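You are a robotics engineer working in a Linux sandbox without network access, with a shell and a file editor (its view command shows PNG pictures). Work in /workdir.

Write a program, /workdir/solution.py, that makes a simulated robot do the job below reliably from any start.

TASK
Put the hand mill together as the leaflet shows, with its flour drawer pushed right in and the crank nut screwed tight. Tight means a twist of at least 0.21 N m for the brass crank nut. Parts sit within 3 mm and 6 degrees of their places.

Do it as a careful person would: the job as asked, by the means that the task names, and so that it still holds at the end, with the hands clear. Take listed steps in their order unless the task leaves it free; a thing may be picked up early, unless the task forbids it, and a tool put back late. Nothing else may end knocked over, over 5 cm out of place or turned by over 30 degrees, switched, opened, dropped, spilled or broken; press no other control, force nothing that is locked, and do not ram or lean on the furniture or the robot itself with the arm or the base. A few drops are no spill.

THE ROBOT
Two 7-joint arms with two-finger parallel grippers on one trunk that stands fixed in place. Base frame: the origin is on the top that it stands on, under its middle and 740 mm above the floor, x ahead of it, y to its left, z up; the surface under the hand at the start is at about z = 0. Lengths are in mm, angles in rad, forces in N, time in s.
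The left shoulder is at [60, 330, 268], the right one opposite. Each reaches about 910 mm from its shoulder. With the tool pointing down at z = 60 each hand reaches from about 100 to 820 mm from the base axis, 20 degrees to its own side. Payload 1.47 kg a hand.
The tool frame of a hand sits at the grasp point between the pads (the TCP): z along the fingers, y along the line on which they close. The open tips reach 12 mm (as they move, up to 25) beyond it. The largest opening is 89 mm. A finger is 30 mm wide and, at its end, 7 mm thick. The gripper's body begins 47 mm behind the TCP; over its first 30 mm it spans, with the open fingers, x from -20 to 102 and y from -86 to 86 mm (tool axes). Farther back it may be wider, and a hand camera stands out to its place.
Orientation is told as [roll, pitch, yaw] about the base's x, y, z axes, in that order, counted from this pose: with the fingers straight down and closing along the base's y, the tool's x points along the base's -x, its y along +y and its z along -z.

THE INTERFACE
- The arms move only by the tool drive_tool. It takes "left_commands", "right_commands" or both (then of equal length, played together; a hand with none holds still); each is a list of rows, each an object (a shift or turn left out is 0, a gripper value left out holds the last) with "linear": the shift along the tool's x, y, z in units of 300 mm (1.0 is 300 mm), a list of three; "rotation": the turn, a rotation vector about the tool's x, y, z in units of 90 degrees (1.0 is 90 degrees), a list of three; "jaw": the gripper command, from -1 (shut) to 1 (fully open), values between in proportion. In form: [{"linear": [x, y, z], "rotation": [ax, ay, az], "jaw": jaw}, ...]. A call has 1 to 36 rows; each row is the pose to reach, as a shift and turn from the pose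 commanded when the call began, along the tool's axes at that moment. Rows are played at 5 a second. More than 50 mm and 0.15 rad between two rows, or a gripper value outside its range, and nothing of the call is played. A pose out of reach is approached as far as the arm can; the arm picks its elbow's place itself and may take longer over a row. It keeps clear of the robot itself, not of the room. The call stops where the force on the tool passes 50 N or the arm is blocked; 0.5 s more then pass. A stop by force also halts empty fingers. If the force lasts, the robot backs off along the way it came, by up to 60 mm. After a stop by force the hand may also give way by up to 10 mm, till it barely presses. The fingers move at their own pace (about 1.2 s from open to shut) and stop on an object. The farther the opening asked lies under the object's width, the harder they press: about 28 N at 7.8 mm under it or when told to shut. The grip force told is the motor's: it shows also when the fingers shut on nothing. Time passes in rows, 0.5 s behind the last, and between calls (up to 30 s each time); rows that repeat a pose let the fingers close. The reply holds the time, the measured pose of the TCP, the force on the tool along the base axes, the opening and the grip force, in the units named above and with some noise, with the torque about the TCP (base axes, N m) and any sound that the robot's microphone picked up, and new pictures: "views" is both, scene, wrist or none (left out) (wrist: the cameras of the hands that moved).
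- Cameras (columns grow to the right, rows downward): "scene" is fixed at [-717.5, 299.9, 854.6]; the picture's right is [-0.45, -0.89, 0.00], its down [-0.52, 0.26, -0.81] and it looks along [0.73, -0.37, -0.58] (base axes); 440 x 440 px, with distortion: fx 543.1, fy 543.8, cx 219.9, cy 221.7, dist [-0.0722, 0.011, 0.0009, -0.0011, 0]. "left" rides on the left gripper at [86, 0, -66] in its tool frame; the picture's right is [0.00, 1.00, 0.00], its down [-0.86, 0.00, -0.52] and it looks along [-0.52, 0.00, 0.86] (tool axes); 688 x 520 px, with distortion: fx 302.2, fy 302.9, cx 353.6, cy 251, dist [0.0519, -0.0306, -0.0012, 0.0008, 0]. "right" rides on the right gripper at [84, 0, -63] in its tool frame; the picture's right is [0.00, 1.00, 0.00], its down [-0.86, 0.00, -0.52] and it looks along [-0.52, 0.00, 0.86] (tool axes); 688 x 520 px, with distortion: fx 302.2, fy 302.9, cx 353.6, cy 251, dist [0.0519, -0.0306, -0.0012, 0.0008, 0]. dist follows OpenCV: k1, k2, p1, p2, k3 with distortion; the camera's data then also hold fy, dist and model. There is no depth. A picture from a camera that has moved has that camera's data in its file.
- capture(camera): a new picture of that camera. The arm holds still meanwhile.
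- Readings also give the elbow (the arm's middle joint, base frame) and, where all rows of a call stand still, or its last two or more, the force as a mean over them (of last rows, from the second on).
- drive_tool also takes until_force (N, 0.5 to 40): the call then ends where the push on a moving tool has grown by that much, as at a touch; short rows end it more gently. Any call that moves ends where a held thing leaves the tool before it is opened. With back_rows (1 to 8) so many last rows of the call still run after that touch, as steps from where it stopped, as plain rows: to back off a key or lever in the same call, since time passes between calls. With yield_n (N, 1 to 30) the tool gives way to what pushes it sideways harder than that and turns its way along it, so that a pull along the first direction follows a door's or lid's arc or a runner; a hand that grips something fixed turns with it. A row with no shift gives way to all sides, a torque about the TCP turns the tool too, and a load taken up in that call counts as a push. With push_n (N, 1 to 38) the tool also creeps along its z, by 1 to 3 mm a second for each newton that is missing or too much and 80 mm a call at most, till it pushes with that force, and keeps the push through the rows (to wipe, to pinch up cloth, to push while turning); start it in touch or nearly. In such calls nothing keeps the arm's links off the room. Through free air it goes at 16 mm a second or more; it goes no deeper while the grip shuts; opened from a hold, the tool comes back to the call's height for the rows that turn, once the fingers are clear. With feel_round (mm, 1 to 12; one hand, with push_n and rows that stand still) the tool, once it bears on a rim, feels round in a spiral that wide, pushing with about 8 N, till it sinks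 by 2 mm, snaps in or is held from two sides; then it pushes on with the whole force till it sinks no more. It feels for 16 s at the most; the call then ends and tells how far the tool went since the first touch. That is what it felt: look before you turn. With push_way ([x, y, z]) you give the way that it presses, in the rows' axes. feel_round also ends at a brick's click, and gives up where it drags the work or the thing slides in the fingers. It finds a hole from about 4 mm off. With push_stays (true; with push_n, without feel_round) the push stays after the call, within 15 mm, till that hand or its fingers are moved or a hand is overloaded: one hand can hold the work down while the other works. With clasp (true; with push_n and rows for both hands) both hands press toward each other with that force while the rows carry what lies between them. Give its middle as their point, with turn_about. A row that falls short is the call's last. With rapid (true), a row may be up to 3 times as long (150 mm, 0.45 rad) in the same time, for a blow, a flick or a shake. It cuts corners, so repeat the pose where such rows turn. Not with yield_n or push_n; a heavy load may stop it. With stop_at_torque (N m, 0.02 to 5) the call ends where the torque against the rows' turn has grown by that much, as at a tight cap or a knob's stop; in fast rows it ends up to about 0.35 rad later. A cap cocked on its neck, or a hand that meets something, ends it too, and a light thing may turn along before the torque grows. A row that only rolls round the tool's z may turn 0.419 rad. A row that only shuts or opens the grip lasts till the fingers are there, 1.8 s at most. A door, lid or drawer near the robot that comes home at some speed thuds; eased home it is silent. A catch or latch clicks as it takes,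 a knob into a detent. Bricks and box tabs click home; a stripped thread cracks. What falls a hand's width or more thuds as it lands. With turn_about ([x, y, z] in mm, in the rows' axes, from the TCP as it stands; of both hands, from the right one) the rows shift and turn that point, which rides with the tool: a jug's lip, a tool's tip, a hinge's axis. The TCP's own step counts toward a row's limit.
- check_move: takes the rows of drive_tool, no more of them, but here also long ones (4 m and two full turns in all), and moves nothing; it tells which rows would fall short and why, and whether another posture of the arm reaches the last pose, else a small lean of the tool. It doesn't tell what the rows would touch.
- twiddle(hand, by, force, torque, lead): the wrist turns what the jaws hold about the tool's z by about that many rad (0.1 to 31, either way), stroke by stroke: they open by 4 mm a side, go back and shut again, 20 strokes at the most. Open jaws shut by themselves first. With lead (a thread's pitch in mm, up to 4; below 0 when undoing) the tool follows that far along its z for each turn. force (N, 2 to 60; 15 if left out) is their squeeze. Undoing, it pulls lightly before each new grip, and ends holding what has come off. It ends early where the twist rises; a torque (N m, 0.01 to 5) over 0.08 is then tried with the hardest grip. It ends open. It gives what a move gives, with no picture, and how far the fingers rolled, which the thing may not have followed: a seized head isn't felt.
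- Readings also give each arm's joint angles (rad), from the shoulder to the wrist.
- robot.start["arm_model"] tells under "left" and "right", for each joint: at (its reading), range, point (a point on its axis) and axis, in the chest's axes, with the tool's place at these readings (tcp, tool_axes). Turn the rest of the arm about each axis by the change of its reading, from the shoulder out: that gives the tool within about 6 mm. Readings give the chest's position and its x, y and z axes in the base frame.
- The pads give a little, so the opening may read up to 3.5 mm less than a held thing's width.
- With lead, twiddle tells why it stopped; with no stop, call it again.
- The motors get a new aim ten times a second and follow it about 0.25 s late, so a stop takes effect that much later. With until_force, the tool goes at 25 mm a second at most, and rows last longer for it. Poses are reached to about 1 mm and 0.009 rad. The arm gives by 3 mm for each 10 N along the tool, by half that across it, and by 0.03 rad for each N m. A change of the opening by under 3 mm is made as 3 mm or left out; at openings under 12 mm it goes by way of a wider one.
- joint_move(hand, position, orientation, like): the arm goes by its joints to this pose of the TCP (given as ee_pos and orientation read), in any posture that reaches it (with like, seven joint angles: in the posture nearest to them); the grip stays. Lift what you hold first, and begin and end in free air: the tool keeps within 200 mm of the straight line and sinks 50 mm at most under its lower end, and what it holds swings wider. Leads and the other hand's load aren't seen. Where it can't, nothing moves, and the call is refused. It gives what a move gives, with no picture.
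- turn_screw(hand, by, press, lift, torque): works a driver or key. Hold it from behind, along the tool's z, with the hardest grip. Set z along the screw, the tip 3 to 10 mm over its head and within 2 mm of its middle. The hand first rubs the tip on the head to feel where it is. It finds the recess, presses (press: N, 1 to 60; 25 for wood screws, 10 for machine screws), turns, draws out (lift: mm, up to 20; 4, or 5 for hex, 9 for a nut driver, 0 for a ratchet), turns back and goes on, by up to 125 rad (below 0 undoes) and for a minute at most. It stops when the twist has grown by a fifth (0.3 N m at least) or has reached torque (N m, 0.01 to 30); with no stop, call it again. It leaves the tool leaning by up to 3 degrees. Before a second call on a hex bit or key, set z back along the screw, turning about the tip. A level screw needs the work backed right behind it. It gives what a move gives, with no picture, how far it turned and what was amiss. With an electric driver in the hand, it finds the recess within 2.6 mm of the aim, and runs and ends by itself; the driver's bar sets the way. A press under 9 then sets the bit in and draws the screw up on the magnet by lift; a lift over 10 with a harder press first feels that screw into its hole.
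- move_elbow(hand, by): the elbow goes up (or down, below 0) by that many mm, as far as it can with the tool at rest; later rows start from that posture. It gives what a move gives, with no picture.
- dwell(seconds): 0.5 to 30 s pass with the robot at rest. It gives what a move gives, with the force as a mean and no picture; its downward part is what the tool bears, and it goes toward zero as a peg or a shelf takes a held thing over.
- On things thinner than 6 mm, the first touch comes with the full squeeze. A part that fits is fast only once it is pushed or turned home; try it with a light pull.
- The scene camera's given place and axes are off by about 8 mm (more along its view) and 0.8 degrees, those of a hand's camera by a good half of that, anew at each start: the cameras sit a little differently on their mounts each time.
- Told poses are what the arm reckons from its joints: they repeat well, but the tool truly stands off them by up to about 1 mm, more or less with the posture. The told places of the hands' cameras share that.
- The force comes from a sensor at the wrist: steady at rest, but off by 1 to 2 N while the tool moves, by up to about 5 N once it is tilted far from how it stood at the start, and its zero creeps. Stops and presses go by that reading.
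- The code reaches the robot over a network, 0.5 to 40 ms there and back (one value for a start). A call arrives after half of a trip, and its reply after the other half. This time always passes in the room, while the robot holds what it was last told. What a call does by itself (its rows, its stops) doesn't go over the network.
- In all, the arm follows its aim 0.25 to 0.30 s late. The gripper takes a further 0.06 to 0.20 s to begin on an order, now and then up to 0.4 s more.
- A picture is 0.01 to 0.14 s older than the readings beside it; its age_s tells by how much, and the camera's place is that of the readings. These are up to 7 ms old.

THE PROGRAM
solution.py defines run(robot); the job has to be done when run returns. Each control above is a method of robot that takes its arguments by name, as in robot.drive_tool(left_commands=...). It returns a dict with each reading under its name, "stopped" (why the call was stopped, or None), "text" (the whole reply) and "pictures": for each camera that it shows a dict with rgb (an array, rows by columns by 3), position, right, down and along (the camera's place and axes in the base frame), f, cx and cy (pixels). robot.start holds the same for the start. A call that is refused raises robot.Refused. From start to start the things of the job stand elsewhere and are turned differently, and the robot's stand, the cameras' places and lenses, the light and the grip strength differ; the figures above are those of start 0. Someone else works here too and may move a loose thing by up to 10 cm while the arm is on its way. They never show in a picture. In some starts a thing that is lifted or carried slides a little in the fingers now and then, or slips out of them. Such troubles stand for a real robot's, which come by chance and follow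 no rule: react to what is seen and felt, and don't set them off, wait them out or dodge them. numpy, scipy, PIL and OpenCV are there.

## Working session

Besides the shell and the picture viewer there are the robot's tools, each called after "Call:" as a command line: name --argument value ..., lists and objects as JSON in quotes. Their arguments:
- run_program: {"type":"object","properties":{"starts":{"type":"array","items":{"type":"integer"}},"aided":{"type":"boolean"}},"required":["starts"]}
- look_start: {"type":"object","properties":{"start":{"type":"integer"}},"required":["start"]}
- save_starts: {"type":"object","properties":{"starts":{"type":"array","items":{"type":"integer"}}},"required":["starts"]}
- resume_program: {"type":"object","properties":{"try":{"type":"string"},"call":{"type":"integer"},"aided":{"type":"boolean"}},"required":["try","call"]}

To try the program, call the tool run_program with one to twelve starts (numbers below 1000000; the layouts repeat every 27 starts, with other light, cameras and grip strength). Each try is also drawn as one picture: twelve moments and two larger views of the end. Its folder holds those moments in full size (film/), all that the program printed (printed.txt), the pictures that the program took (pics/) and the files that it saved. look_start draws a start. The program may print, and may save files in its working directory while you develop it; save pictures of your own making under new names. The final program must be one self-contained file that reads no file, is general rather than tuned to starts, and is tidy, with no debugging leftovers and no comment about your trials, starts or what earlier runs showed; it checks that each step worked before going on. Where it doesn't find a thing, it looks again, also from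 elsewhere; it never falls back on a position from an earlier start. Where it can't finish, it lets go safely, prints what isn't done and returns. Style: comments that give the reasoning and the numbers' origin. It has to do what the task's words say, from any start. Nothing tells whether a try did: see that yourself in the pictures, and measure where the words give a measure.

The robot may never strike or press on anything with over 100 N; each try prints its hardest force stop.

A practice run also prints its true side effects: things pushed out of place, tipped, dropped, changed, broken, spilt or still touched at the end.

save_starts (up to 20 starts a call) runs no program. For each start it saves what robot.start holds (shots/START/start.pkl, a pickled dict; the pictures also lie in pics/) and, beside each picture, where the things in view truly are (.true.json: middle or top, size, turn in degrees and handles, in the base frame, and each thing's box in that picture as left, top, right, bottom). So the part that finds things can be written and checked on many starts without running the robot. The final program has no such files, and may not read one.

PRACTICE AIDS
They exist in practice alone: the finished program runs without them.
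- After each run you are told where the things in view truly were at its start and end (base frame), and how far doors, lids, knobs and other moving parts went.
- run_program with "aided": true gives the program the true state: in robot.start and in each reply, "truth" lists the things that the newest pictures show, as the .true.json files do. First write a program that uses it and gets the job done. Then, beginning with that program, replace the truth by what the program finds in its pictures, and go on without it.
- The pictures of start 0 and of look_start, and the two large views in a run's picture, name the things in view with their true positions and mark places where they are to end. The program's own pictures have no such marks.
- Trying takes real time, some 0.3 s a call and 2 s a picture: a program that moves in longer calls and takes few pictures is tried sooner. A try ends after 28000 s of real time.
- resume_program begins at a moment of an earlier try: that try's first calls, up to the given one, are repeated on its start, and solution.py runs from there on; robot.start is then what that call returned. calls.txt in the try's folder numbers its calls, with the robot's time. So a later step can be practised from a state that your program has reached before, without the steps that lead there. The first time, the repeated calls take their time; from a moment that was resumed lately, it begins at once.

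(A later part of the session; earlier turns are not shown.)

View /workdir/dev/v.png

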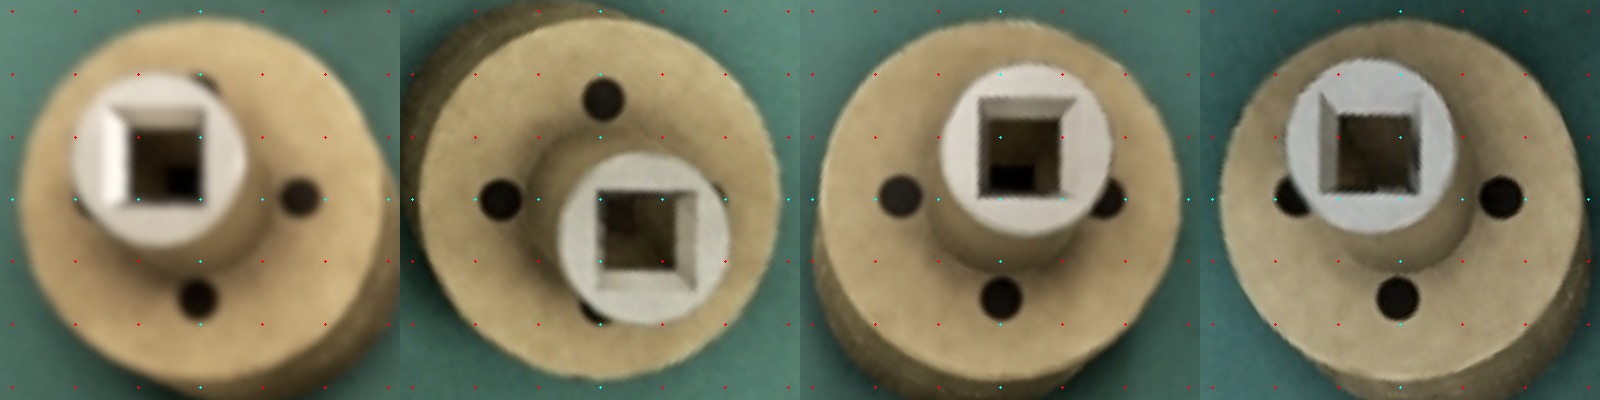

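```bash
cd /workdir; wc -l dev/src/*.py; cat dev/build.sh; cat dev/src/00_head.py dev/src/10_kin.py
```

```text
  171 dev/src/00_head.py
  135 dev/src/10_kin.py
  101 dev/src/20_parts.py
   68 dev/src/22_mill.py
  128 dev/src/30_view.py
  132 dev/src/32_fit.py
   89 dev/src/34_find.py
  304 dev/src/40_move.py
  209 dev/src/50_room.py
  142 dev/src/55_plan.py
  520 dev/src/60_job.py
 1999 total
#!/bin/bash
# build.sh [hook files...]
cd /workdir; cat dev/src/*.py > solution.py
for h in "$@"; do cat dev/hook_$h.py >> solution.py; done
python3 -m py_compile solution.py && wc -l solution.py
"""Puts the hand mill together as its leaflet shows.

Lengths are in mm, angles in rad, forces in N; a pose is a 4 x 4 matrix in the base frame.
"""
import copy
from collections import namedtuple
from itertools import islice, product

import cv2
import numpy as np
from scipy.linalg import block_diag
from scipy.sparse.csgraph import dijkstra
from scipy.spatial import ConvexHull
from scipy.spatial.distance import cdist
from scipy.spatial.transform import Rotation


class Trouble(Exception):
    """A step did not work out; the text says what was seen or felt."""


class Lost(Trouble):
    """A thing is not where it was taken to be."""

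    def __init__(self, text, thing):
        super().__init__(text)
        self.thing = thing


class Slipped(Trouble):
    """The part is no longer in the hand."""


# ---------------------------------------------------------------------------------------------
# Poses and solids
# ---------------------------------------------------------------------------------------------

def axis_turn(angle, i, j):
    """Rotation matrices that turn axis i toward axis j."""
    angle = np.asarray(angle, float)
    turn = np.zeros(angle.shape + (3, 3))
    turn[..., 3 - i - j, 3 - i - j] = 1
    turn[..., i, i] = turn[..., j, j] = np.cos(angle)
    turn[..., j, i] = np.sin(angle)
    turn[..., i, j] = -np.sin(angle)
    return turn


def rot_z(angle):
    return axis_turn(angle, 0, 1)


def rot_y(angle):
    return axis_turn(angle, 2, 0)


def first(option):
    return option[0]


def wrap(angle, period=2 * np.pi):
    return (angle + period / 2) % period - period / 2


def pose_of(place=(0, 0, 0), turn=np.eye(3)):
    pose = np.eye(4)
    pose[:3, :3], pose[:3, 3] = turn, place
    return pose


def upright(x=0.0, y=0.0, z=0.0, yaw=0.0):
    return pose_of((x, y, z), rot_z(yaw))


def raised(pose, by):
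    return upright(z=by) @ pose


def inverse(pose):
    return pose_of(-pose[:3, :3].T @ pose[:3, 3], pose[:3, :3].T)


def carried(pose, points):
    """Points in a pose's axes, told in the axes outside; with many poses, once for each."""
    if pose.ndim > 2:
        return points @ pose[:, :3, :3].transpose(0, 2, 1) + pose[:, None, :3, 3]
    return points @ pose[:3, :3].T + pose[:3, 3]


def small_move(six):
    """The pose made of a shift and a rotation vector."""
    return pose_of(six[:3], Rotation.from_rotvec(six[3:]).as_matrix())


def six_of(pose):
    return np.r_[pose[:3, 3], Rotation.from_matrix(pose[:3, :3]).as_rotvec()]


def yaw_of(pose):
    return np.arctan2(pose[1, 0] - pose[0, 1], pose[0, 0] + pose[1, 1])


def tilt_of(pose):
    return np.arccos(min(1.0, abs(pose[2, 2])))


def apart(a, b):
    return np.linalg.norm(a[:3, 3] - b[:3, 3])


# The tool's axes at orientation [0, 0, 0]: fingers down, closing along y.
DOWN = pose_of(turn=np.diag([-1.0, 1.0, -1.0]))


def block(x0, x1, y0, y1, z0, z1):
    """A solid is its pose and (half length, half width, half height, radius of its corners)."""
    return (upright((x0 + x1) / 2, (y0 + y1) / 2, (z0 + z1) / 2),
            np.array([(x1 - x0) / 2, (y1 - y0) / 2, (z1 - z0) / 2, 0.0]))


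def drum(radius, z0, z1, x=0.0, y=0.0):
    return upright(x, y, (z0 + z1) / 2), np.array([0.0, 0.0, (z1 - z0) / 2, radius])


def placed(pose, solids):
    return [(pose @ own, size) for own, size in solids]


class Solids:
    """Solids stacked in arrays, for testing many points or rays at once."""

    def __init__(self, solids):
        poses = np.array([pose for pose, _ in solids])
        self.size = np.array([size for _, size in solids], np.float32)
        self.axes = poses[:, :3, :3].transpose(1, 2, 0).reshape(3, -1).astype(np.float32)
        self.offset = np.einsum("mi,mij->jm", poses[:, :3, 3], poses[:, :3, :3]).astype(np.float32)

    def local(self, points):
        """x, y and z of each point in each solid's own axes."""
        flat = points.reshape(-1, 3).astype(np.float32) @ self.axes
        return np.moveaxis(flat.reshape(points.shape[:-1] + self.offset.shape) - self.offset, -2, 0)

    def outside_outline(self, x, y):
        u, v = np.abs(x) - self.size[:, 0], np.abs(y) - self.size[:, 1]
        return self.box_distance(u, v) - self.size[:, 3]

    @staticmethod
    def box_distance(u, v):
        a, b = np.maximum(u, 0), np.maximum(v, 0)
        return np.sqrt(a * a + b * b) + np.minimum(np.maximum(u, v), 0)

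    def distance(self, points):
        x, y, z = self.local(points)
        return self.box_distance(self.outside_outline(x, y), np.abs(z) - self.size[:, 2])

    def hide(self, points, eye):
        """Which points lie behind a solid. The first 3 mm of a ray are left out, so that a
        solid does not hide its own edges; the rest has to miss each outline by 0.3 mm."""
        way = eye - points
        way /= np.linalg.norm(way, axis=1, keepdims=True)
        start = self.local(points + 3 * way)
        step = self.local(eye)[:, None] - start
        with np.errstate(divide="ignore", invalid="ignore"):
            ends = (np.array([-1, 1])[:, None, None] * self.size[:, 2] - start[2]) / step[2]
            nearest = -(start[:2] * step[:2]).sum(0) / (step[:2] ** 2).sum(0)
        enter, leave = np.maximum(ends.min(0), 0), np.minimum(ends.max(0), 1)
        # Only the stretch of the ray near the solid needs testing.
        span = (self.size[:, :2].sum(1) + 1) / np.maximum(np.hypot(step[0], step[1]), 1)
        along = np.clip(nearest + np.linspace(-1, 1, 21)[:, None, None] * span, enter, leave)
        gap = self.outside_outline(start[0] + along * step[0], start[1] + along * step[1]).min(0)
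        return ((enter < leave) & (gap < 0.3)).any(1)


# ---------------------------------------------------------------------------------------------
# The arms' build
# ---------------------------------------------------------------------------------------------
# From robot.start["arm_model"] with all joints turned to zero: the arm then points straight up,
# its joints turn about z, y, z, y, z, y, z, and the left arm is the right one's mirror image.
# Joint angles in this file count the right arm's way for both.
UPPER_ARM = np.array([52.5, 0.0, 293.0])
FOREARM = np.array([-77.5, 0.0, 342.5])
WRIST_TO_TCP = np.array([-76.0, 0.0, 246.8])
FLANGE_TO_TOOL = np.diag([-1.0, -1.0, 1.0])
STRETCHED = np.arctan2(52.5, 293.0) + np.arctan2(77.5, 342.5)  # the elbow's angle at full reach


def beads(link, start, end, radius, count):
    """A row of spheres (link, x, y, z, radius) in a link's axes."""
    return [(link, *centre, radius) for centre in np.linspace(start, end, count)]


# The links as spheres, fitted to their outlines in pictures. The housings of elbow and wrist
# are covered on both sides.
LINKS = np.array(
    beads(0, (0, 0, -235), (0, 0, -85), 52, 5) + beads(0, (0, -10, -45), (0, -15, 0), 53, 2)
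    + beads(1, (0, 72, 0), (0, 72, 135), 52, 4) + beads(1, (0, 10, 140), (0, 0, 190), 50, 2)
    + beads(2, (-52, 0, -60), (-45, -55, -45), 50, 2) + beads(2, (0, -60, 0), (0, 0, 0), 50, 2)
    + beads(3, (0, 60, 0), (-77, 60, 100), 48, 3) + beads(3, (-77, 10, 120), (-77, 0, 175), 46, 2)
    + beads(4, (0, 0, -125), (0, 0, -70), 43, 2) + beads(4, (0, -35, -10), (0, 35, -10), 45, 2)
    + beads(5, (-35, 0, 0), (-76, 0, -5), 47, 2) + beads(5, (-76, 0, 40), (-76, 0, 80), 43, 2))

# The mast between the arms, triangulated from pictures: foot, bracket, leaning pole and head.
MAST = [drum(52, 0, 60), block(-105, 68, -32, 32, 60, 122), block(-200, -80, -65, 65, 770, 890),
        (pose_of((-88, 0, 430), rot_y(-0.253)), drum(26, -345, 345)[1])]


def finger_reach(opening):
    """How far the tips stand beyond the TCP: they swing on 55 mm links, 12 when open, 25 at most."""
    return np.sqrt(55.0 ** 2 - (opening / 2 - 8.9) ** 2) - 30.0


def hand_spheres(opening):
    """Fingers, knuckles, body, plug, cable box and camera as (x, y, z, radius) in tool axes."""
    tip, pad = finger_reach(opening), opening / 2
    half = [(x, pad + 3.5, tip - 4, 4) for x in (-11, -4, 4, 11)]
    half += [(x, pad + 6.5, tip - back, 7) for x in (-9, 0, 9) for back in (14, 27, 40)]
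    half += [(0, pad + 14, tip - 58, 15), (0, pad + 30, tip - 77, 15), (0, pad / 2 + 40, -80, 14)]
    half += [(0, 12, -70, 23), (0, 34, -70, 23), (0, 24, -100, 30), (0, 18, -135, 35),
             (0, 42, -165, 14)]
    middle = [(87, 0, -71, 21), (92, 0, -88, 21), (68, 0, -103, 11), (48, 0, -119, 11),
              (-38, 0, -98, 22), (-38, 0, -114, 22)]
    return np.array(half + [(x, -y, z, r) for x, y, z, r in half] + middle, float)


class Build:
    """One arm's kinematics."""

    def __init__(self, name, start):
        model = start["arm_model"][name]
        self.name = name
        self.shoulder = np.add(start["chest position"], model["point"][0])
        self.mirror = np.sign(model["axis"][0][2])
        self.signs = np.array([self.mirror, 1] * 3 + [self.mirror])
        self.low, self.high = np.sort(np.array(model["range"]) * self.signs[:, None], axis=1).T

    def frames(self, q):
        """Origins and axes of the seven links, the last one being the tool's."""
        axes, turn = [], np.eye(3)
        for joint in range(7):
            turn = turn @ (rot_y if joint % 2 else rot_z)(q[..., joint])
            axes.append(turn)
        axes[6] = axes[6] @ FLANGE_TO_TOOL
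        shoulder = self.shoulder + 0 * q[..., :3]
        elbow = shoulder + axes[2] @ UPPER_ARM
        wrist = elbow + axes[3] @ FOREARM
        tcp = wrist + axes[5] @ WRIST_TO_TCP
        return (np.stack([shoulder, shoulder, elbow, elbow, wrist, wrist, tcp], -2),
                np.stack(axes, -3))

    def tool_at(self, q):
        origins, axes = self.frames(q)
        return pose_of(origins[6], axes[6])

    def spheres(self, q, hand):
        """Centres and radii of the links' spheres, followed by those of the hand."""
        origins, axes = self.frames(q)
        link = np.r_[LINKS[:, 0].astype(int), np.full(len(hand), 6)]
        own = np.r_[LINKS[:, 1:4] * [1, self.mirror, 1], hand[:, :3]]
        centres = origins[..., link, :] + np.einsum("...nij,nj->...ni", axes[..., link, :, :], own)
        return centres, np.r_[LINKS[:, 4], hand[:, 3]]

    def postures(self, tool):
        """All postures that reach a pose, for a fine row of angles of the last joint.

        That angle fixes the wrist; its distance from the shoulder fixes the elbow's angle; the
        forearm has to stand square to the sixth axis (two ways); the shoulder follows (two ways).
        """
        q7 = np.linspace(self.low[6], self.high[6], 161)
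        link6 = tool[:3, :3] @ FLANGE_TO_TOOL @ rot_z(-q7)
        x6, z6 = link6[..., 0], link6[..., 2]
        span = tool[:3, 3] - link6 @ WRIST_TO_TCP - self.shoulder
        upper, fore = np.linalg.norm(UPPER_ARM), np.linalg.norm(FOREARM)
        bend = ((span ** 2).sum(1) - upper ** 2 - fore ** 2) / (2 * upper * fore)
        q4 = STRETCHED + np.arccos(np.clip(bend, -1, 1))
        span4 = rot_y(-q4) @ UPPER_ARM + FOREARM
        a, b = (span * z6).sum(1), -(span * x6).sum(1)
        lean = span4[:, 2] / np.hypot(a, b)
        found = []
        for side in (1, -1):
            q6 = wrap(np.arctan2(b, a) + side * np.arccos(np.clip(lean, -1, 1)))
            cos6, sin6 = np.cos(q6)[:, None], np.sin(q6)[:, None]
            z4, x5 = z6 * cos6 - x6 * sin6, z6 * sin6 + x6 * cos6
            x4 = (span - span4[:, 2:] * z4) / span4[:, :1]
            y4 = np.cross(z4, x4)
            q5 = np.arctan2((x5 * y4).sum(1), (x5 * x4).sum(1))
            link3 = np.stack([x4, y4, z4], -1) @ rot_y(-q4)
            for flip in (1, -1):
                q = np.stack([np.arctan2(flip * link3[:, 1, 2], flip * link3[:, 0, 2]),
                              flip * np.arccos(np.clip(link3[:, 2, 2], -1, 1)),
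                              np.arctan2(flip * link3[:, 2, 1], -flip * link3[:, 2, 0]),
                              q4, q5, q6, q7], -1)
                found.append(q[(np.abs(bend) < 1) & (np.abs(lean) < 1)])
        q = np.concatenate(found)
        return q[(self.room_to_limits(q).min(1) > 0.08) & (q[:, 3] > STRETCHED + 0.12)]

    def room_to_limits(self, q):
        return np.minimum(q - self.low, self.high - q)

    def strain(self, q):
        """How awkward postures are: joints near their ends, the elbow swung out of the upright
        plane, the wrist bent backward, or the arm near a posture where it loses a direction."""
        ends = (np.maximum(0.45 - self.room_to_limits(q), 0) ** 2).sum(-1)
        swung = 0.25 * q[..., 2] ** 2 + 0.15 * np.minimum(np.abs(q[..., 4]), 2) ** 2
        singular = (np.maximum(0.4 - np.abs(q[..., 5]), 0) ** 2
                    + np.maximum(STRETCHED + 0.5 - q[..., 3], 0) ** 2)
        return 20 * ends + swung + 15 * singular + 2.0 * (q[..., 5] < 0) + 0.02 * q[..., 6] ** 2
```

```bash
cd /workdir; cat dev/src/20_parts.py dev/src/22_mill.py
```

```text
# ---------------------------------------------------------------------------------------------
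# Describing things
# ---------------------------------------------------------------------------------------------
# An edge is a row of marks: place (3), the way out of the material (3), the way along (3),
# side and step. side: some edges show well only where the wall at them faces away from the camera
# (FAR) or toward it (NEAR). step: 1 where the picture gets brighter going out, -1 darker, 0 either.
ANY, FAR, NEAR = 0, -1, 1
TABLE, OAK, SAND, WALNUT, STONE, IRON, BRASS, BLUE, PAPER, STEEL, HOLE = range(11)


def circle(radius, z, side=ANY, step=0, x=0.0, y=0.0):
    """A negative radius is a hole's."""
    angles = np.linspace(0, 2 * np.pi, 4 * int(3 + abs(radius) / 3), endpoint=False)
    out = rot_z(angles)[..., 0]
    return np.c_[out * abs(radius) + (x, y, z), out * np.sign(radius), rot_z(angles)[..., 1],
                 np.tile([side, step], (len(out), 1))]


def line(start, end, out, side=ANY, step=0):
    length = np.linalg.norm(np.subtract(end, start))
    count = 4 + int(length / 6)
    # The ends are left out: corners are rounded.
    places = np.linspace(start, end, 2 * count + 3)[2:-2:2]
    return np.c_[places, np.tile([*out, *np.subtract(end, start) / length, side, step], (count, 1))]


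def rectangle(x0, x1, y0, y1, z, side=ANY, step=0, hole=False, sides=range(4)):
    """sides: 0 lies at y0, 1 at x1, 2 at y1, 3 at x0."""
    corners = np.array([(x0, y0, z), (x1, y0, z), (x1, y1, z), (x0, y1, z), (x0, y0, z)], float)
    outs = np.array([(0, -1, 0), (1, 0, 0), (0, 1, 0), (-1, 0, 0)]) * (-1 if hole else 1)
    return np.concatenate([line(corners[k], corners[k + 1], outs[k], side, step) for k in sides])


def square(width, z, side=ANY, step=0):
    """A negative width is a hole's."""
    half = abs(width) / 2
    return rectangle(-half, half, -half, half, z, side, step, hole=width < 0)


class Thing:
    """Something on the table: its shape, and where it is known to be."""

    def __init__(self, name, pieces, edges, symmetry=1, margin=2.0):
        """pieces: (material, solid); a HOLE is cut out of the pieces before it.
        symmetry: how many turns about z look alike; 0 for a round thing."""
        self.name, self.pieces = name, pieces
        self.edges = np.concatenate(edges)
        self.symmetry, self.margin = symmetry, margin
        self.height = max(pose[2, 3] + size[2] for pose, size in self.solids)
        self.pose = None  # in the base frame, while it stands
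        self.in_hand = None  # in the tool's axes, while it is held

    @property
    def solids(self):
        return [solid for material, solid in self.pieces if material != HOLE]

    @property
    def held(self):
        return self.in_hand is not None

    def move(self, by):
        """by: a pose in the thing's own axes."""
        if self.held:
            self.in_hand = self.in_hand @ by
        else:
            self.pose = self.pose @ by

    def take_in(self, part):
        """Makes a part, where it stands, a piece of this thing."""
        own = inverse(self.pose) @ part.pose
        edges = part.edges.copy()
        edges[:, :9] = (edges[:, :9].reshape(-1, 3) @ own[:3, :3].T).reshape(-1, 9)
        edges[:, :3] += own[:3, 3]
        self.edges = np.r_[self.edges, edges]
        self.pieces = self.pieces + [(material, *placed(own, [solid])) for material, solid in part.pieces]

    def grains(self, spacing):
        """Points that fill the thing, and the material at each."""
        corners = outline_points(self.solids)
        axes = [np.arange(low + 0.6, high, spacing) for low, high in zip(corners.min(0), corners.max(0))]
        points = np.stack(np.meshgrid(*axes), -1).reshape(-1, 3)
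        materials = np.full(len(points), HOLE)
        for material, solid in self.pieces:
            materials[Solids([solid]).distance(points)[:, 0] <= 0] = material
        return points[materials != HOLE], materials[materials != HOLE]


def open_fingers():
    """The outline that the open fingers show to their hand's camera, in tool axes."""
    edges = []
    for side in (1, -1):
        pad, back = 44.75 * side, 51.6 * side
        edges += [line((-13, pad, 11.65), (13, pad, 11.65), (0, -side, 0), step=1),
                  line((-15.2, pad, 10), (-15.2, pad, -26), (0, -side, 0), step=1),
                  line((14.5, 47 * side, 11.5), (14.5, back, 11.5), (0, 0, 1), step=1),
                  line((15.35, back, 10), (15.35, back, -3), (0, side, 0), step=1)]
    fingers = Thing("fingers", [(IRON, drum(1, 0, 1))], edges)
    fingers.in_hand = np.eye(4)
    return fingers


# The leaflet is an A3 sheet that leans at 60.6 degrees; this is the middle of its lower edge.
SHEET = pose_of((0, -96.5, 0), axis_turn(np.radians(60.6), 1, 2))


def mill_things():
    """The mill's parts and what else stands on the table, as measured in close-up pictures.

    Each has its origin at its foot, on the mill's axis; the drawer's lies at the foot of its
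    front's inner face. The base's and the drawer's fronts look along -y, the crank's knob along x.
    """
    return {thing.name: thing for thing in [
        Thing("base",
              [(IRON, block(-75, 75, -115, 75, 0, 14)), (OAK, block(-65, 65, -70, 65, 14, 62)),
               (IRON, drum(49, 62, 70)), (HOLE, drum(42.4, 62, 71)),
               (STEEL, block(-10, 10, -10, 10, 62, 84)), (STEEL, drum(5, 84, 98))],
              [rectangle(-74.6, 74.6, -114.6, 74.6, 13.2, FAR, 1),
               rectangle(-64.8, 64.8, -69.8, 64.8, 61, ANY, -1),
               circle(48.8, 69.4, FAR, 1), circle(48.9, 62.2, NEAR, 1), circle(-42.4, 67.4, FAR, 1)],
              margin=1.5),
        Thing("drawer",
              [(OAK, block(-28, 28, 0, 70, 0, 30)), (HOLE, block(-24, 24, 4, 66, 4, 31)),
               (WALNUT, block(-31, 31, -8, 0, 0, 39)), (WALNUT, block(-9.5, 9.5, -30, -8, 10, 29))],
              [rectangle(-27.9, 27.9, 0, 69.9, 30.2, FAR, -1, sides=(1, 2, 3)),
               rectangle(-27.5, 27.5, 0, 69.5, 0, NEAR, sides=(1, 2, 3)),
               rectangle(-24.2, 24.2, 3.9, 66, 30.5, FAR, -1, hole=True),
               rectangle(-30.7, 30.7, -7.8, -0.1, 38.6, FAR),
               line((-31, -7.5, 0), (31, -7.5, 0), (0, -1, 0), NEAR)]),
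        Thing("bed stone", [(STONE, drum(29, 0, 24)), (HOLE, block(-10, 10, -10, 10, -1, 25))],
              [circle(28.9, 23.3), circle(28.9, 0, NEAR), square(-19.9, 23.8, ANY, -1)], symmetry=4),
        Thing("runner stone", [(SAND, drum(29, 0, 24)), (STEEL, drum(12.3, 24, 40)), (HOLE, drum(7, -1, 41))],
              [circle(29, 22.9, ANY, -1), circle(28.9, 0, NEAR), circle(12.1, 39.5, ANY, -1),
               square(-14, 39.5, FAR, -1)], symmetry=4),
        Thing("casing", [(OAK, drum(42, 0, 66)), (HOLE, drum(33, -1, 67))],
              [circle(42, 65.5, ANY, -1), circle(-32.9, 63.9, FAR, -1), circle(41.7, 0, NEAR)], symmetry=0),
        Thing("cover",
              [(WALNUT, drum(31, 0, 7)), (WALNUT, drum(42, 7, 15)), (WALNUT, drum(27, 15, 27)),
               (HOLE, drum(19.6, -1, 28))],
              [circle(41.9, 14.3, FAR), circle(41.8, 6.9, NEAR), circle(26.7, 26.1, NEAR, -1),
               circle(-19.6, 25.3, ANY, -1)], symmetry=0),
        Thing("hopper",
              [(BLUE, drum(18, 0, 14)), (BLUE, drum(26, 14, 24)), (BLUE, drum(35, 24, 35)),
               (BLUE, drum(43.5, 35, 60)), (HOLE, drum(40, 42, 61)),
               (BRASS, drum(11.2, 42, 60)), (HOLE, drum(7.3, -1, 61))],
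              [circle(43.6, 59.7, FAR), circle(43.7, 42.5, NEAR), circle(-40.5, 59.6, ANY, -1),
               circle(11.4, 59.5, ANY, -1), circle(-9.2, 59.9, FAR, -1), circle(-7.3, 57.7, NEAR, -1)], symmetry=0),
        Thing("holder", [(WALNUT, block(-40, 40, -40, 40, 0, 8)), (WALNUT, drum(15, 8, 40)), (HOLE, drum(8, 8, 41))],
              [square(79.7, 7.1, FAR), square(80, 0.4, NEAR)], symmetry=4),
        Thing("shaft", [(STEEL, drum(7.2, 0, 121)), (STEEL, drum(5, 121, 144))], [circle(3, 143.4, ANY, -1)], symmetry=4),
        Thing("crank",
              [(IRON, block(-55, 76, -8, 8, 0, 5)), (IRON, drum(12.5, 0, 12)), (IRON, drum(17.5, 0, 15, x=-55)),
               (WALNUT, drum(11, 5, 42, x=70)), (WALNUT, drum(8, 42, 46, x=70))],
              [circle(12.5, 11.1, FAR), circle(12.2, 0.2, NEAR, 1), square(-10.6, 11.8),
               circle(17.8, 13.1, FAR, 1, x=-55), circle(16, 0.2, NEAR, 1, x=-55),
               circle(11, 39.4, x=70),
               rectangle(13, 58, -8, 8, 4.8, FAR, 1, sides=(0, 2)),
               rectangle(13, 58, -8, 8, 0.5, NEAR, 1, sides=(0, 2)),
               rectangle(-36, -13, -8, 8, 4.8, FAR, 1, sides=(0, 2))]),
        Thing("nut", [(BRASS, drum(14.7, 0, 17)), (HOLE, drum(4, -1, 18))],
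              [circle(14.8, 16.8, ANY, -1), circle(14.6, 4.7, NEAR), circle(-4, 16.4, ANY, -1)], symmetry=0),
        Thing("leaflet",
              [(PAPER, *placed(SHEET, [block(-210, 210, 0, 305, -7, 3)])),
               (PAPER, block(-210, 210, -96, 97, 0, 2)), (PAPER, block(-135, 135, 35, 90, 0, 220))],
              [rectangle(-210, 210, -96, 97, 2, ANY, -1, sides=(0, 1, 3)),
               line((-210, -96, 2), (-210, 53, 265), (-1, 0, 0), ANY, -1),
               line((210, -96, 2), (210, 53, 265), (1, 0, 0), ANY, -1)], margin=4),
    ]}
```

```bash
cd /workdir; cat dev/src/30_view.py dev/src/32_fit.py dev/src/34_find.py
```

```text
# ---------------------------------------------------------------------------------------------
# Pictures
# ---------------------------------------------------------------------------------------------
# A colour is told against the table's in the same picture, which takes out light and colour cast,
# as logarithms: brightness, red over green, blue over green. For each material, as measured in
# pictures: its colour in full light, that in shade, and how far its hue may stray from between them.
COLOURS = {TABLE: ((0.35, 0.08, 0.02), (-0.7, -0.03, -0.03), 0.07),
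           OAK: ((0.55, 0.48, -0.24), (-0.7, 0.66, -0.5), 0.07),
           SAND: ((0.5, 0.44, -0.15), (-0.5, 0.5, -0.22), 0.06),
           WALNUT: ((0.0, 0.6, -0.14), (-1.1, 0.88, -0.52), 0.08),
           STONE: ((0.3, 0.41, 0.0), (-0.3, 0.4, -0.02), 0.06),
           IRON: ((-0.4, 0.39, 0.03), (-1.4, 0.36, 0.0), 0.08),
           BRASS: ((0.55, 0.44, -0.45), (-0.1, 0.6, -0.87), 0.13),
           BLUE: ((-0.4, 0.15, 0.38), (-1.0, -0.3, 0.58), 0.2),
           PAPER: ((0.8, 0.4, 0.02), (0.1, 0.42, -0.02), 0.07),
           STEEL: ((0.7, 0.4, 0.01), (-0.3, 0.3, 0.0), 0.07)}


def told_pose(picture):
    axes = np.array([picture["right"], picture["down"], picture["along"]]).T
    return pose_of(picture["position"], Rotation.from_matrix(axes).as_matrix())


class View:
    """One picture, with its camera and with the robot's own parts that stand in it."""

    def __init__(self, picture, tool, mount, robot_spheres):
        """mount: the camera's error (shift, rotation vector), shared by all its pictures."""
        self.rgb = np.asarray(picture["rgb"], np.float32)
        self.smooth = cv2.GaussianBlur(self.rgb, (0, 0), 0.7)
        self.tool = tool
        self.told = told_pose(picture)
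        self.mount = mount
        self.focal = np.array([picture["f"], picture.get("fy", picture["f"])])
        self.middle = np.array([picture["cx"], picture["cy"]])
        self.distortion = picture.get("dist", np.zeros(5))
        self.robot_spheres = robot_spheres
        self.draw_robot()
        red, green, blue = cv2.split(self.smooth)
        # The table is the only large thing in the room that is blue-green.
        self.table = ((green > 1.15 * red + 3) & (blue > red + 2) & (green > 0.9 * blue)
                      & (green > 25))
        self.likenesses = {}

    def likeness(self, material):
        """For each pixel, from 0 to 1, how much it looks like a material."""
        if material not in self.likenesses:
            table = np.median(self.smooth[self.table], axis=0) if self.table.any() else 100
            red, green, blue = cv2.split(np.log((self.smooth + 8) / np.float32(table + 8)))
            lit, shaded, stray = COLOURS[material]
            scale = np.float32([3.5, 1, 1]) * np.float32(stray)
            colour = (cv2.merge([(red + green + blue) / 3, red - green, blue - green]) - np.float32(lit)) / scale
            way = np.float32(np.subtract(shaded, lit)) / scale
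            off = colour - (colour @ way / (way @ way)).clip(0, 1)[..., None] * way
            self.likenesses[material] = 1 / (1 + (off ** 2).sum(-1) ** 2)
        return self.likenesses[material]

    @property
    def pose(self):
        return self.told @ small_move(self.mount)

    def pixels_of(self, local):
        """Pixels of points in the camera's axes; far off the picture for those out of sight."""
        depth = np.maximum(local[..., 2], 1e-3)
        x, y = local[..., 0] / depth, local[..., 1] / depth
        r2 = x * x + y * y
        k1, k2, p1, p2, k3 = self.distortion
        gain = 1 + r2 * (k1 + r2 * (k2 + r2 * k3))
        bent = np.stack([x * gain + 2 * p1 * x * y + p2 * (r2 + 2 * x * x),
                         y * gain + p1 * (r2 + 2 * y * y) + 2 * p2 * x * y], -1)
        # Beyond the picture's corners (r2 = 2.1) the lens's polynomial folds back.
        return np.where(r2[..., None] < 2.3, bent * self.focal + self.middle, -1000.0)

    def project(self, points):
        return self.pixels_of(carried(inverse(self.pose), points))

    @staticmethod
    def sample(image, pixels, border=cv2.BORDER_CONSTANT):
        grid = pixels.reshape(len(pixels), -1, 2).astype(np.float32)
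        values = cv2.remap(image, grid, None, cv2.INTER_LINEAR, borderMode=border)
        return values.reshape(pixels.shape[:-1] + image.shape[2:])

    def draw_robot(self):
        """For each pixel, how far the robot's own parts let the camera see."""
        self.sight = np.full(self.rgb.shape[:2], 1e4, np.float32)
        centres, radii = self.robot_spheres
        local = carried(inverse(self.pose), centres)
        distance = np.linalg.norm(local, axis=1)
        angles = np.linspace(0, 2 * np.pi, 14, endpoint=False)[:, None]
        for k in np.argsort(-distance):
            radius = radii[k] + 2.5
            if local[k, 2] > 10 and distance[k] > radius + 25:
                u = np.cross(local[k], [0.01, 1, 0])
                v = np.cross(local[k], u)
                rim = np.cos(angles) * u / np.linalg.norm(u) + np.sin(angles) * v / np.linalg.norm(v)
                rim = local[k] + rim * radius / np.sqrt(1 - (radius / distance[k]) ** 2)
                pixels = rim[:, :2] / np.maximum(rim[:, 2:], 5) * self.focal + self.middle
                cv2.fillConvexPoly(self.sight, cv2.convexHull(pixels.round().astype(np.int32)),
                                   float(distance[k] - radius))
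        cv2.rectangle(self.sight, (0, 0), (self.rgb.shape[1] - 1, self.rgb.shape[0] - 1), 0, 7)

    def shows(self, points, pixels):
        """Which points lie in the picture and not behind the robot."""
        nearest = self.sample(self.sight, np.round(pixels))
        return nearest > np.linalg.norm(points - self.pose[:3, 3], axis=-1)


def grid_points(xs, ys, z):
    return np.stack(np.broadcast_arrays(xs[:, None], ys, float(z)), -1)


def seen_table(views):
    """Points (x, y) at which the pictures show bare table."""
    xs, ys = np.arange(-300, 1300, 6.0), np.arange(-1200, 1200, 6.0)
    points = grid_points(xs, ys, 0)
    table = np.zeros(points.shape[:2], np.uint8)
    for view in views:
        # At a flat angle a small error of the camera moves a point far.
        eye = view.pose[:3, 3]
        steep = np.linalg.norm(points - eye, axis=-1) < 2.2 * eye[2]
        table |= steep & (view.sample(np.float32(view.table), view.project(points)) > 0.9)
    table = cv2.morphologyEx(table, cv2.MORPH_OPEN, np.ones((7, 7), np.uint8))
    # Gaps that things and arms leave are bridged; stray green in the room is left out.
    _, patches = cv2.connectedComponents(cv2.dilate(table, np.ones((13, 13), np.uint8)))
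    main = np.bincount(patches[table > 0], minlength=1).argmax()
    return points[(table > 0) & (patches == main), :2]


# ---------------------------------------------------------------------------------------------
# Measuring: fitting the things' edges to pictures
# ---------------------------------------------------------------------------------------------

def play_of(deviations, about=np.eye(4)):
    """How far a fit may move a thing: the inverse covariance of small moves in the thing's axes.

    deviations: of the shift and the rotation vector, counted at the pose about.
    """
    turn = about[:3, :3].T
    change = np.kron(np.eye(2), turn)
    change[:3, 3:] = turn @ np.cross(about[:3, 3], np.eye(3))
    return change.T @ np.diag(np.array(deviations, float) ** -2) @ change


STANDING = play_of([50, 50, 0.8, 0.002, 0.002, 0.05])  # in z, the told poses are true to about 1 mm
RIGID = play_of([0.2, 0.2, 0.2, 0.002, 0.002, 0.002])
NO_TURN = np.diag([0, 0, 0, 0, 0, 1e8])  # a round thing's turn cannot be seen
MOUNT = play_of([5, 5, 10, 0.01, 0.01, 0.01])  # the task's figures for the hands' cameras


class Sighting:
    """One thing in one picture: which of its edges should show, and where they do."""

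    def __init__(self, view, thing, others=()):
        """others: further solids that may stand in the line of sight."""
        self.view, self.thing = view, thing
        pose, eye = self.pose, view.pose[:3, 3]
        points = carried(pose, thing.edges[:, :3])
        to_eye = (eye - points) / np.linalg.norm(eye - points, axis=1, keepdims=True)
        facing = (thing.edges[:, 3:6] @ pose[:3, :3].T * to_eye).sum(1)
        side = thing.edges[:, 9]
        use = (side == ANY) | (side * facing > 0.03)
        use &= view.shows(points, view.project(points))
        if use.any():
            use[use] = ~Solids(placed(pose, thing.solids) + list(others)).hide(points[use], eye)
        self.edges = thing.edges[use]

    @property
    def pose(self):
        return self.view.tool @ self.thing.in_hand if self.thing.held else self.thing.pose

    def expected(self, pose):
        """The marks' pixels, and unit vectors across the edges there, for one pose or many."""
        places, out, along = np.split(self.edges[:, :9], 3, axis=1)
        pixels, ahead, outside = (self.view.project(carried(pose, points))
                                  for points in (places, places + 0.2 * along, places + 0.2 * out))
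        across = (ahead - pixels)[..., ::-1] * [1, -1]
        across *= np.sign((across * (outside - pixels)).sum(-1, keepdims=True))
        return pixels, across / np.maximum(np.linalg.norm(across, axis=-1, keepdims=True), 1e-9)

    def contrast(self, pixels, across, offsets):
        """The change of colour per pixel across the edges, at offsets from the marks."""
        across = across[..., None, :]
        places = pixels[..., None, :] + offsets[:, None] * across
        slope = self.view.sample(self.view.smooth, places + 0.5 * across, cv2.BORDER_REPLICATE)
        slope -= self.view.sample(self.view.smooth, places - 0.5 * across, cv2.BORDER_REPLICATE)
        right_way = self.edges[:, 10, None] * slope.sum(-1) >= 0
        return np.sqrt((slope ** 2).mean(-1)) * right_way

    def strength(self, poses):
        """For each pose, how many marks the picture would clearly show."""
        contrast = self.contrast(*self.expected(poses), np.array([-1.0, 0.0, 1.0]))
        return np.tanh(contrast.max(-1) / 14).sum(-1)

    def find(self, reach):
        """Looks for each mark up to reach pixels to either side of where it should be."""
        pixels, self.across = self.expected(self.pose)
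        offsets = np.arange(-reach - 0.5, reach + 0.6, 0.5)
        contrast = self.contrast(pixels, self.across, offsets)
        left, middle, right = contrast[:, :-2], contrast[:, 1:-1], contrast[:, 2:]
        peaks = middle * ((middle > left) & (middle >= right))
        best = np.arange(len(peaks)), (peaks * np.exp(-(offsets[1:-1] / reach) ** 2)).argmax(1)
        between_samples = 0.25 * (left - right)[best] / np.minimum((left + right - 2 * middle)[best], -1e-6)
        self.found = pixels + (offsets[1:-1][best[1]] + between_samples.clip(-0.25, 0.25))[:, None] * self.across
        # The grain alone makes slopes of about 1.5 levels a pixel.
        self.weight = np.clip((peaks[best] - 2) / 6, 0, 1)

    def misses(self):
        """In pixels, and their slopes for small moves of the thing and of the camera."""
        to_camera = inverse(self.view.pose) @ self.pose
        own = self.edges[:, :3]
        local = carried(to_camera, own)
        pixels = self.view.pixels_of(local + np.r_[np.zeros((1, 3)), 0.01 * np.eye(3)][:, None])
        misses = ((pixels - self.found) * self.across).sum(-1)
        slope = (misses[1:] - misses[0]).T / 0.01
        own_slope = slope @ to_camera[:3, :3]
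        return misses[0], np.c_[own_slope, np.cross(own, own_slope), -slope, -np.cross(local, slope)]

    def agreeing(self):
        """How many marks lie where the pose puts them."""
        return ((np.abs(self.misses()[0]) < 1) & (self.weight > 0.1)).sum()


def fit(sightings, play, reaches=(5, 3, 2), calibrate=False):
    """Moves the things (and, to calibrate, the cameras) till their edges match the pictures, and
    tells the share of the marks that then agree.

    play: for each thing, how far it may move. Gauss-Newton steps, in which marks that lie far off
    count less and less as the reach of the search shrinks.
    """
    sightings = [sighting for sighting in sightings if len(sighting.edges)]
    if not sightings:
        return 0.0
    things = list(dict.fromkeys(sighting.thing for sighting in sightings))
    mounts = {id(sighting.view.mount): sighting.view.mount for sighting in sightings}
    columns_of = dict(zip(things + list(mounts), np.arange(6 * len(things) + 6 * len(mounts)).reshape(-1, 6)))
    stiffness = block_diag(*[play[thing] + NO_TURN * (thing.symmetry == 0) for thing in things],
                           *[MOUNT if calibrate else 1e8 * RIGID] * len(mounts))
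    moved = np.r_[np.zeros(6 * len(things)), np.concatenate(list(mounts.values())) * calibrate]
    for reach in reaches:
        for sighting in sightings:
            sighting.find(reach)
        for scale in (reach / 2, reach / 3, reach / 4):
            normal, pull = stiffness.copy(), stiffness @ moved
            for sighting in sightings:
                misses, slopes = sighting.misses()
                # Neighbouring marks share their errors, so one counts as if it were 1 px off.
                weight = sighting.weight / (1 + (misses / scale) ** 2) ** 2
                columns = np.r_[columns_of[sighting.thing], columns_of[id(sighting.view.mount)]]
                normal[np.ix_(columns, columns)] += slopes.T * weight @ slopes
                pull[columns] += slopes.T * weight @ misses
            step = -np.linalg.solve(normal, pull)
            moved += step
            for key, mount in mounts.items():
                mount += step[columns_of[key]] * calibrate
            for thing in things:
                thing.move(small_move(step[columns_of[thing]]))
    return (sum(sighting.agreeing() for sighting in sightings)
            / sum(len(sighting.edges) for sighting in sightings))


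# ---------------------------------------------------------------------------------------------
# Finding: where the pictures show a thing's colours
# ---------------------------------------------------------------------------------------------

def spread_out(items, count):
    return items[np.random.default_rng(0).permutation(len(items))[:count]]


class Chart:
    """A piece of the table, in layers: how well the pictures agree on a material at each place."""

    def __init__(self, views, low, high, cell):
        self.views, self.cell = views, cell
        self.xs, self.ys = (np.arange(a, b, cell) for a, b in zip(low, high))
        self.traces, self.layers = {}, {}

    def trace(self, z):
        """For each picture, the pixels of a layer and their weight: near, steep views count most."""
        if z not in self.traces:
            points, self.traces[z] = grid_points(self.xs, self.ys, z), []
            for view in self.views:
                pixels, to_eye = view.project(points), view.pose[:3, 3] - points
                weight = view.shows(points, pixels) * (400 * to_eye[..., 2] / (to_eye ** 2).sum(-1)).clip(0, 2) ** 2
                self.traces[z].append((np.float32(pixels), np.float32(weight)))
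        return self.traces[z]

    def layer(self, material, z):
        z = 1.5 * self.cell * round(z / (1.5 * self.cell))
        if (material, z) not in self.layers:
            pixels, weights = zip(*self.trace(z))
            shown = np.array([view.sample(view.likeness(material), own) for view, own in zip(self.views, pixels)])
            # A place through which one picture sees the table is empty; the others may be blocked.
            self.layers[material, z] = ((shown * (np.array(weights) > 0.03)).max(0) if material == TABLE
                                        else (shown * weights).sum(0) / (0.05 + sum(weights)))
        return self.layers[material, z]

    @staticmethod
    def mean_at(layers, cells):
        """For each place, the mean of the layers at so many cells from it."""
        total = np.zeros_like(layers[0])
        rows, columns = total.shape
        for layer, (i, j) in zip(layers, cells):
            total[max(-i, 0):max(rows - i, 0), max(-j, 0):max(columns - j, 0)] += \
                layer[max(i, 0):max(rows + i, 0), max(j, 0):max(columns + j, 0)]
        return total / len(layers)

    def match(self, points, materials):
        """For each place, from 0 to 1: are the grains' top faces there, with bare table round them?"""
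        order = np.argsort(-points[:, 2])
        cells, top = np.unique(np.round(points[order, :2] / self.cell).astype(int), axis=0, return_index=True)
        heights, materials = points[order[top], 2], materials[order[top]]
        score = weights = 0
        for material in np.unique(materials):
            # A small piece of another material tells which way a thing is turned, so it counts extra.
            own = np.flatnonzero(materials == material)
            some, weight = spread_out(own, 60), len(own) ** 0.7
            score += weight * self.mean_at([self.layer(material, z) for z in heights[some]], cells[some])
            weights += weight
        corner = cells.min(0) - 5
        free = np.ones(cells.max(0) - corner + 6, np.uint8)
        free[tuple((cells - corner).T)] = 0
        filled = cv2.fillConvexPoly(np.ones_like(free), cv2.convexHull((cells - corner)[:, ::-1]), 0)
        gap = cv2.distanceTransform(free, cv2.DIST_L2, 3)
        halo = spread_out(np.argwhere((gap > 1.5) & (gap < 3.5) & (filled > 0)) + corner, 50)
        bare = self.mean_at([self.layer(TABLE, 0)] * len(halo), halo)
        some = spread_out(points, 80)
        empty = self.mean_at([self.layer(TABLE, z) for z in some[:, 2]], np.round(some[:, :2] / self.cell).astype(int))
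        return (0.1 + score / weights) * (0.2 + bare) * (1 - empty) ** 3

    def guesses(self, thing, turns, allowed, count):
        """(score, pose) where the thing may rest on the table, turned by one of these matrices.
        allowed: a test of places for its middle."""
        points, materials = thing.grains(0.6 * self.cell)
        middle = (points.min(0) + points.max(0)) / 2
        poses = [pose_of([*-(turn @ middle)[:2], 0.6 - (points @ turn[2]).min()], turn) for turn in turns]
        scores = np.array([self.match(carried(pose, points), materials) for pose in poses])
        places = grid_points(self.xs, self.ys, 0)
        scores *= allowed(places)
        found = []
        for _ in range(count):
            turn, i, j = np.unravel_index(scores.argmax(), scores.shape)
            found.append((scores[turn, i, j], pose_of(places[i, j]) @ poses[turn]))
            # The next guess has to lie elsewhere, or be turned another way.
            alike = np.einsum("nij,ij->n", turns, turns[turn]) > 1 + 2 * np.cos(0.6)
            near = np.linalg.norm(places - places[i, j], axis=-1) < 6 * self.cell
            scores[alike[:, None, None] & near] = 0
        return found
```

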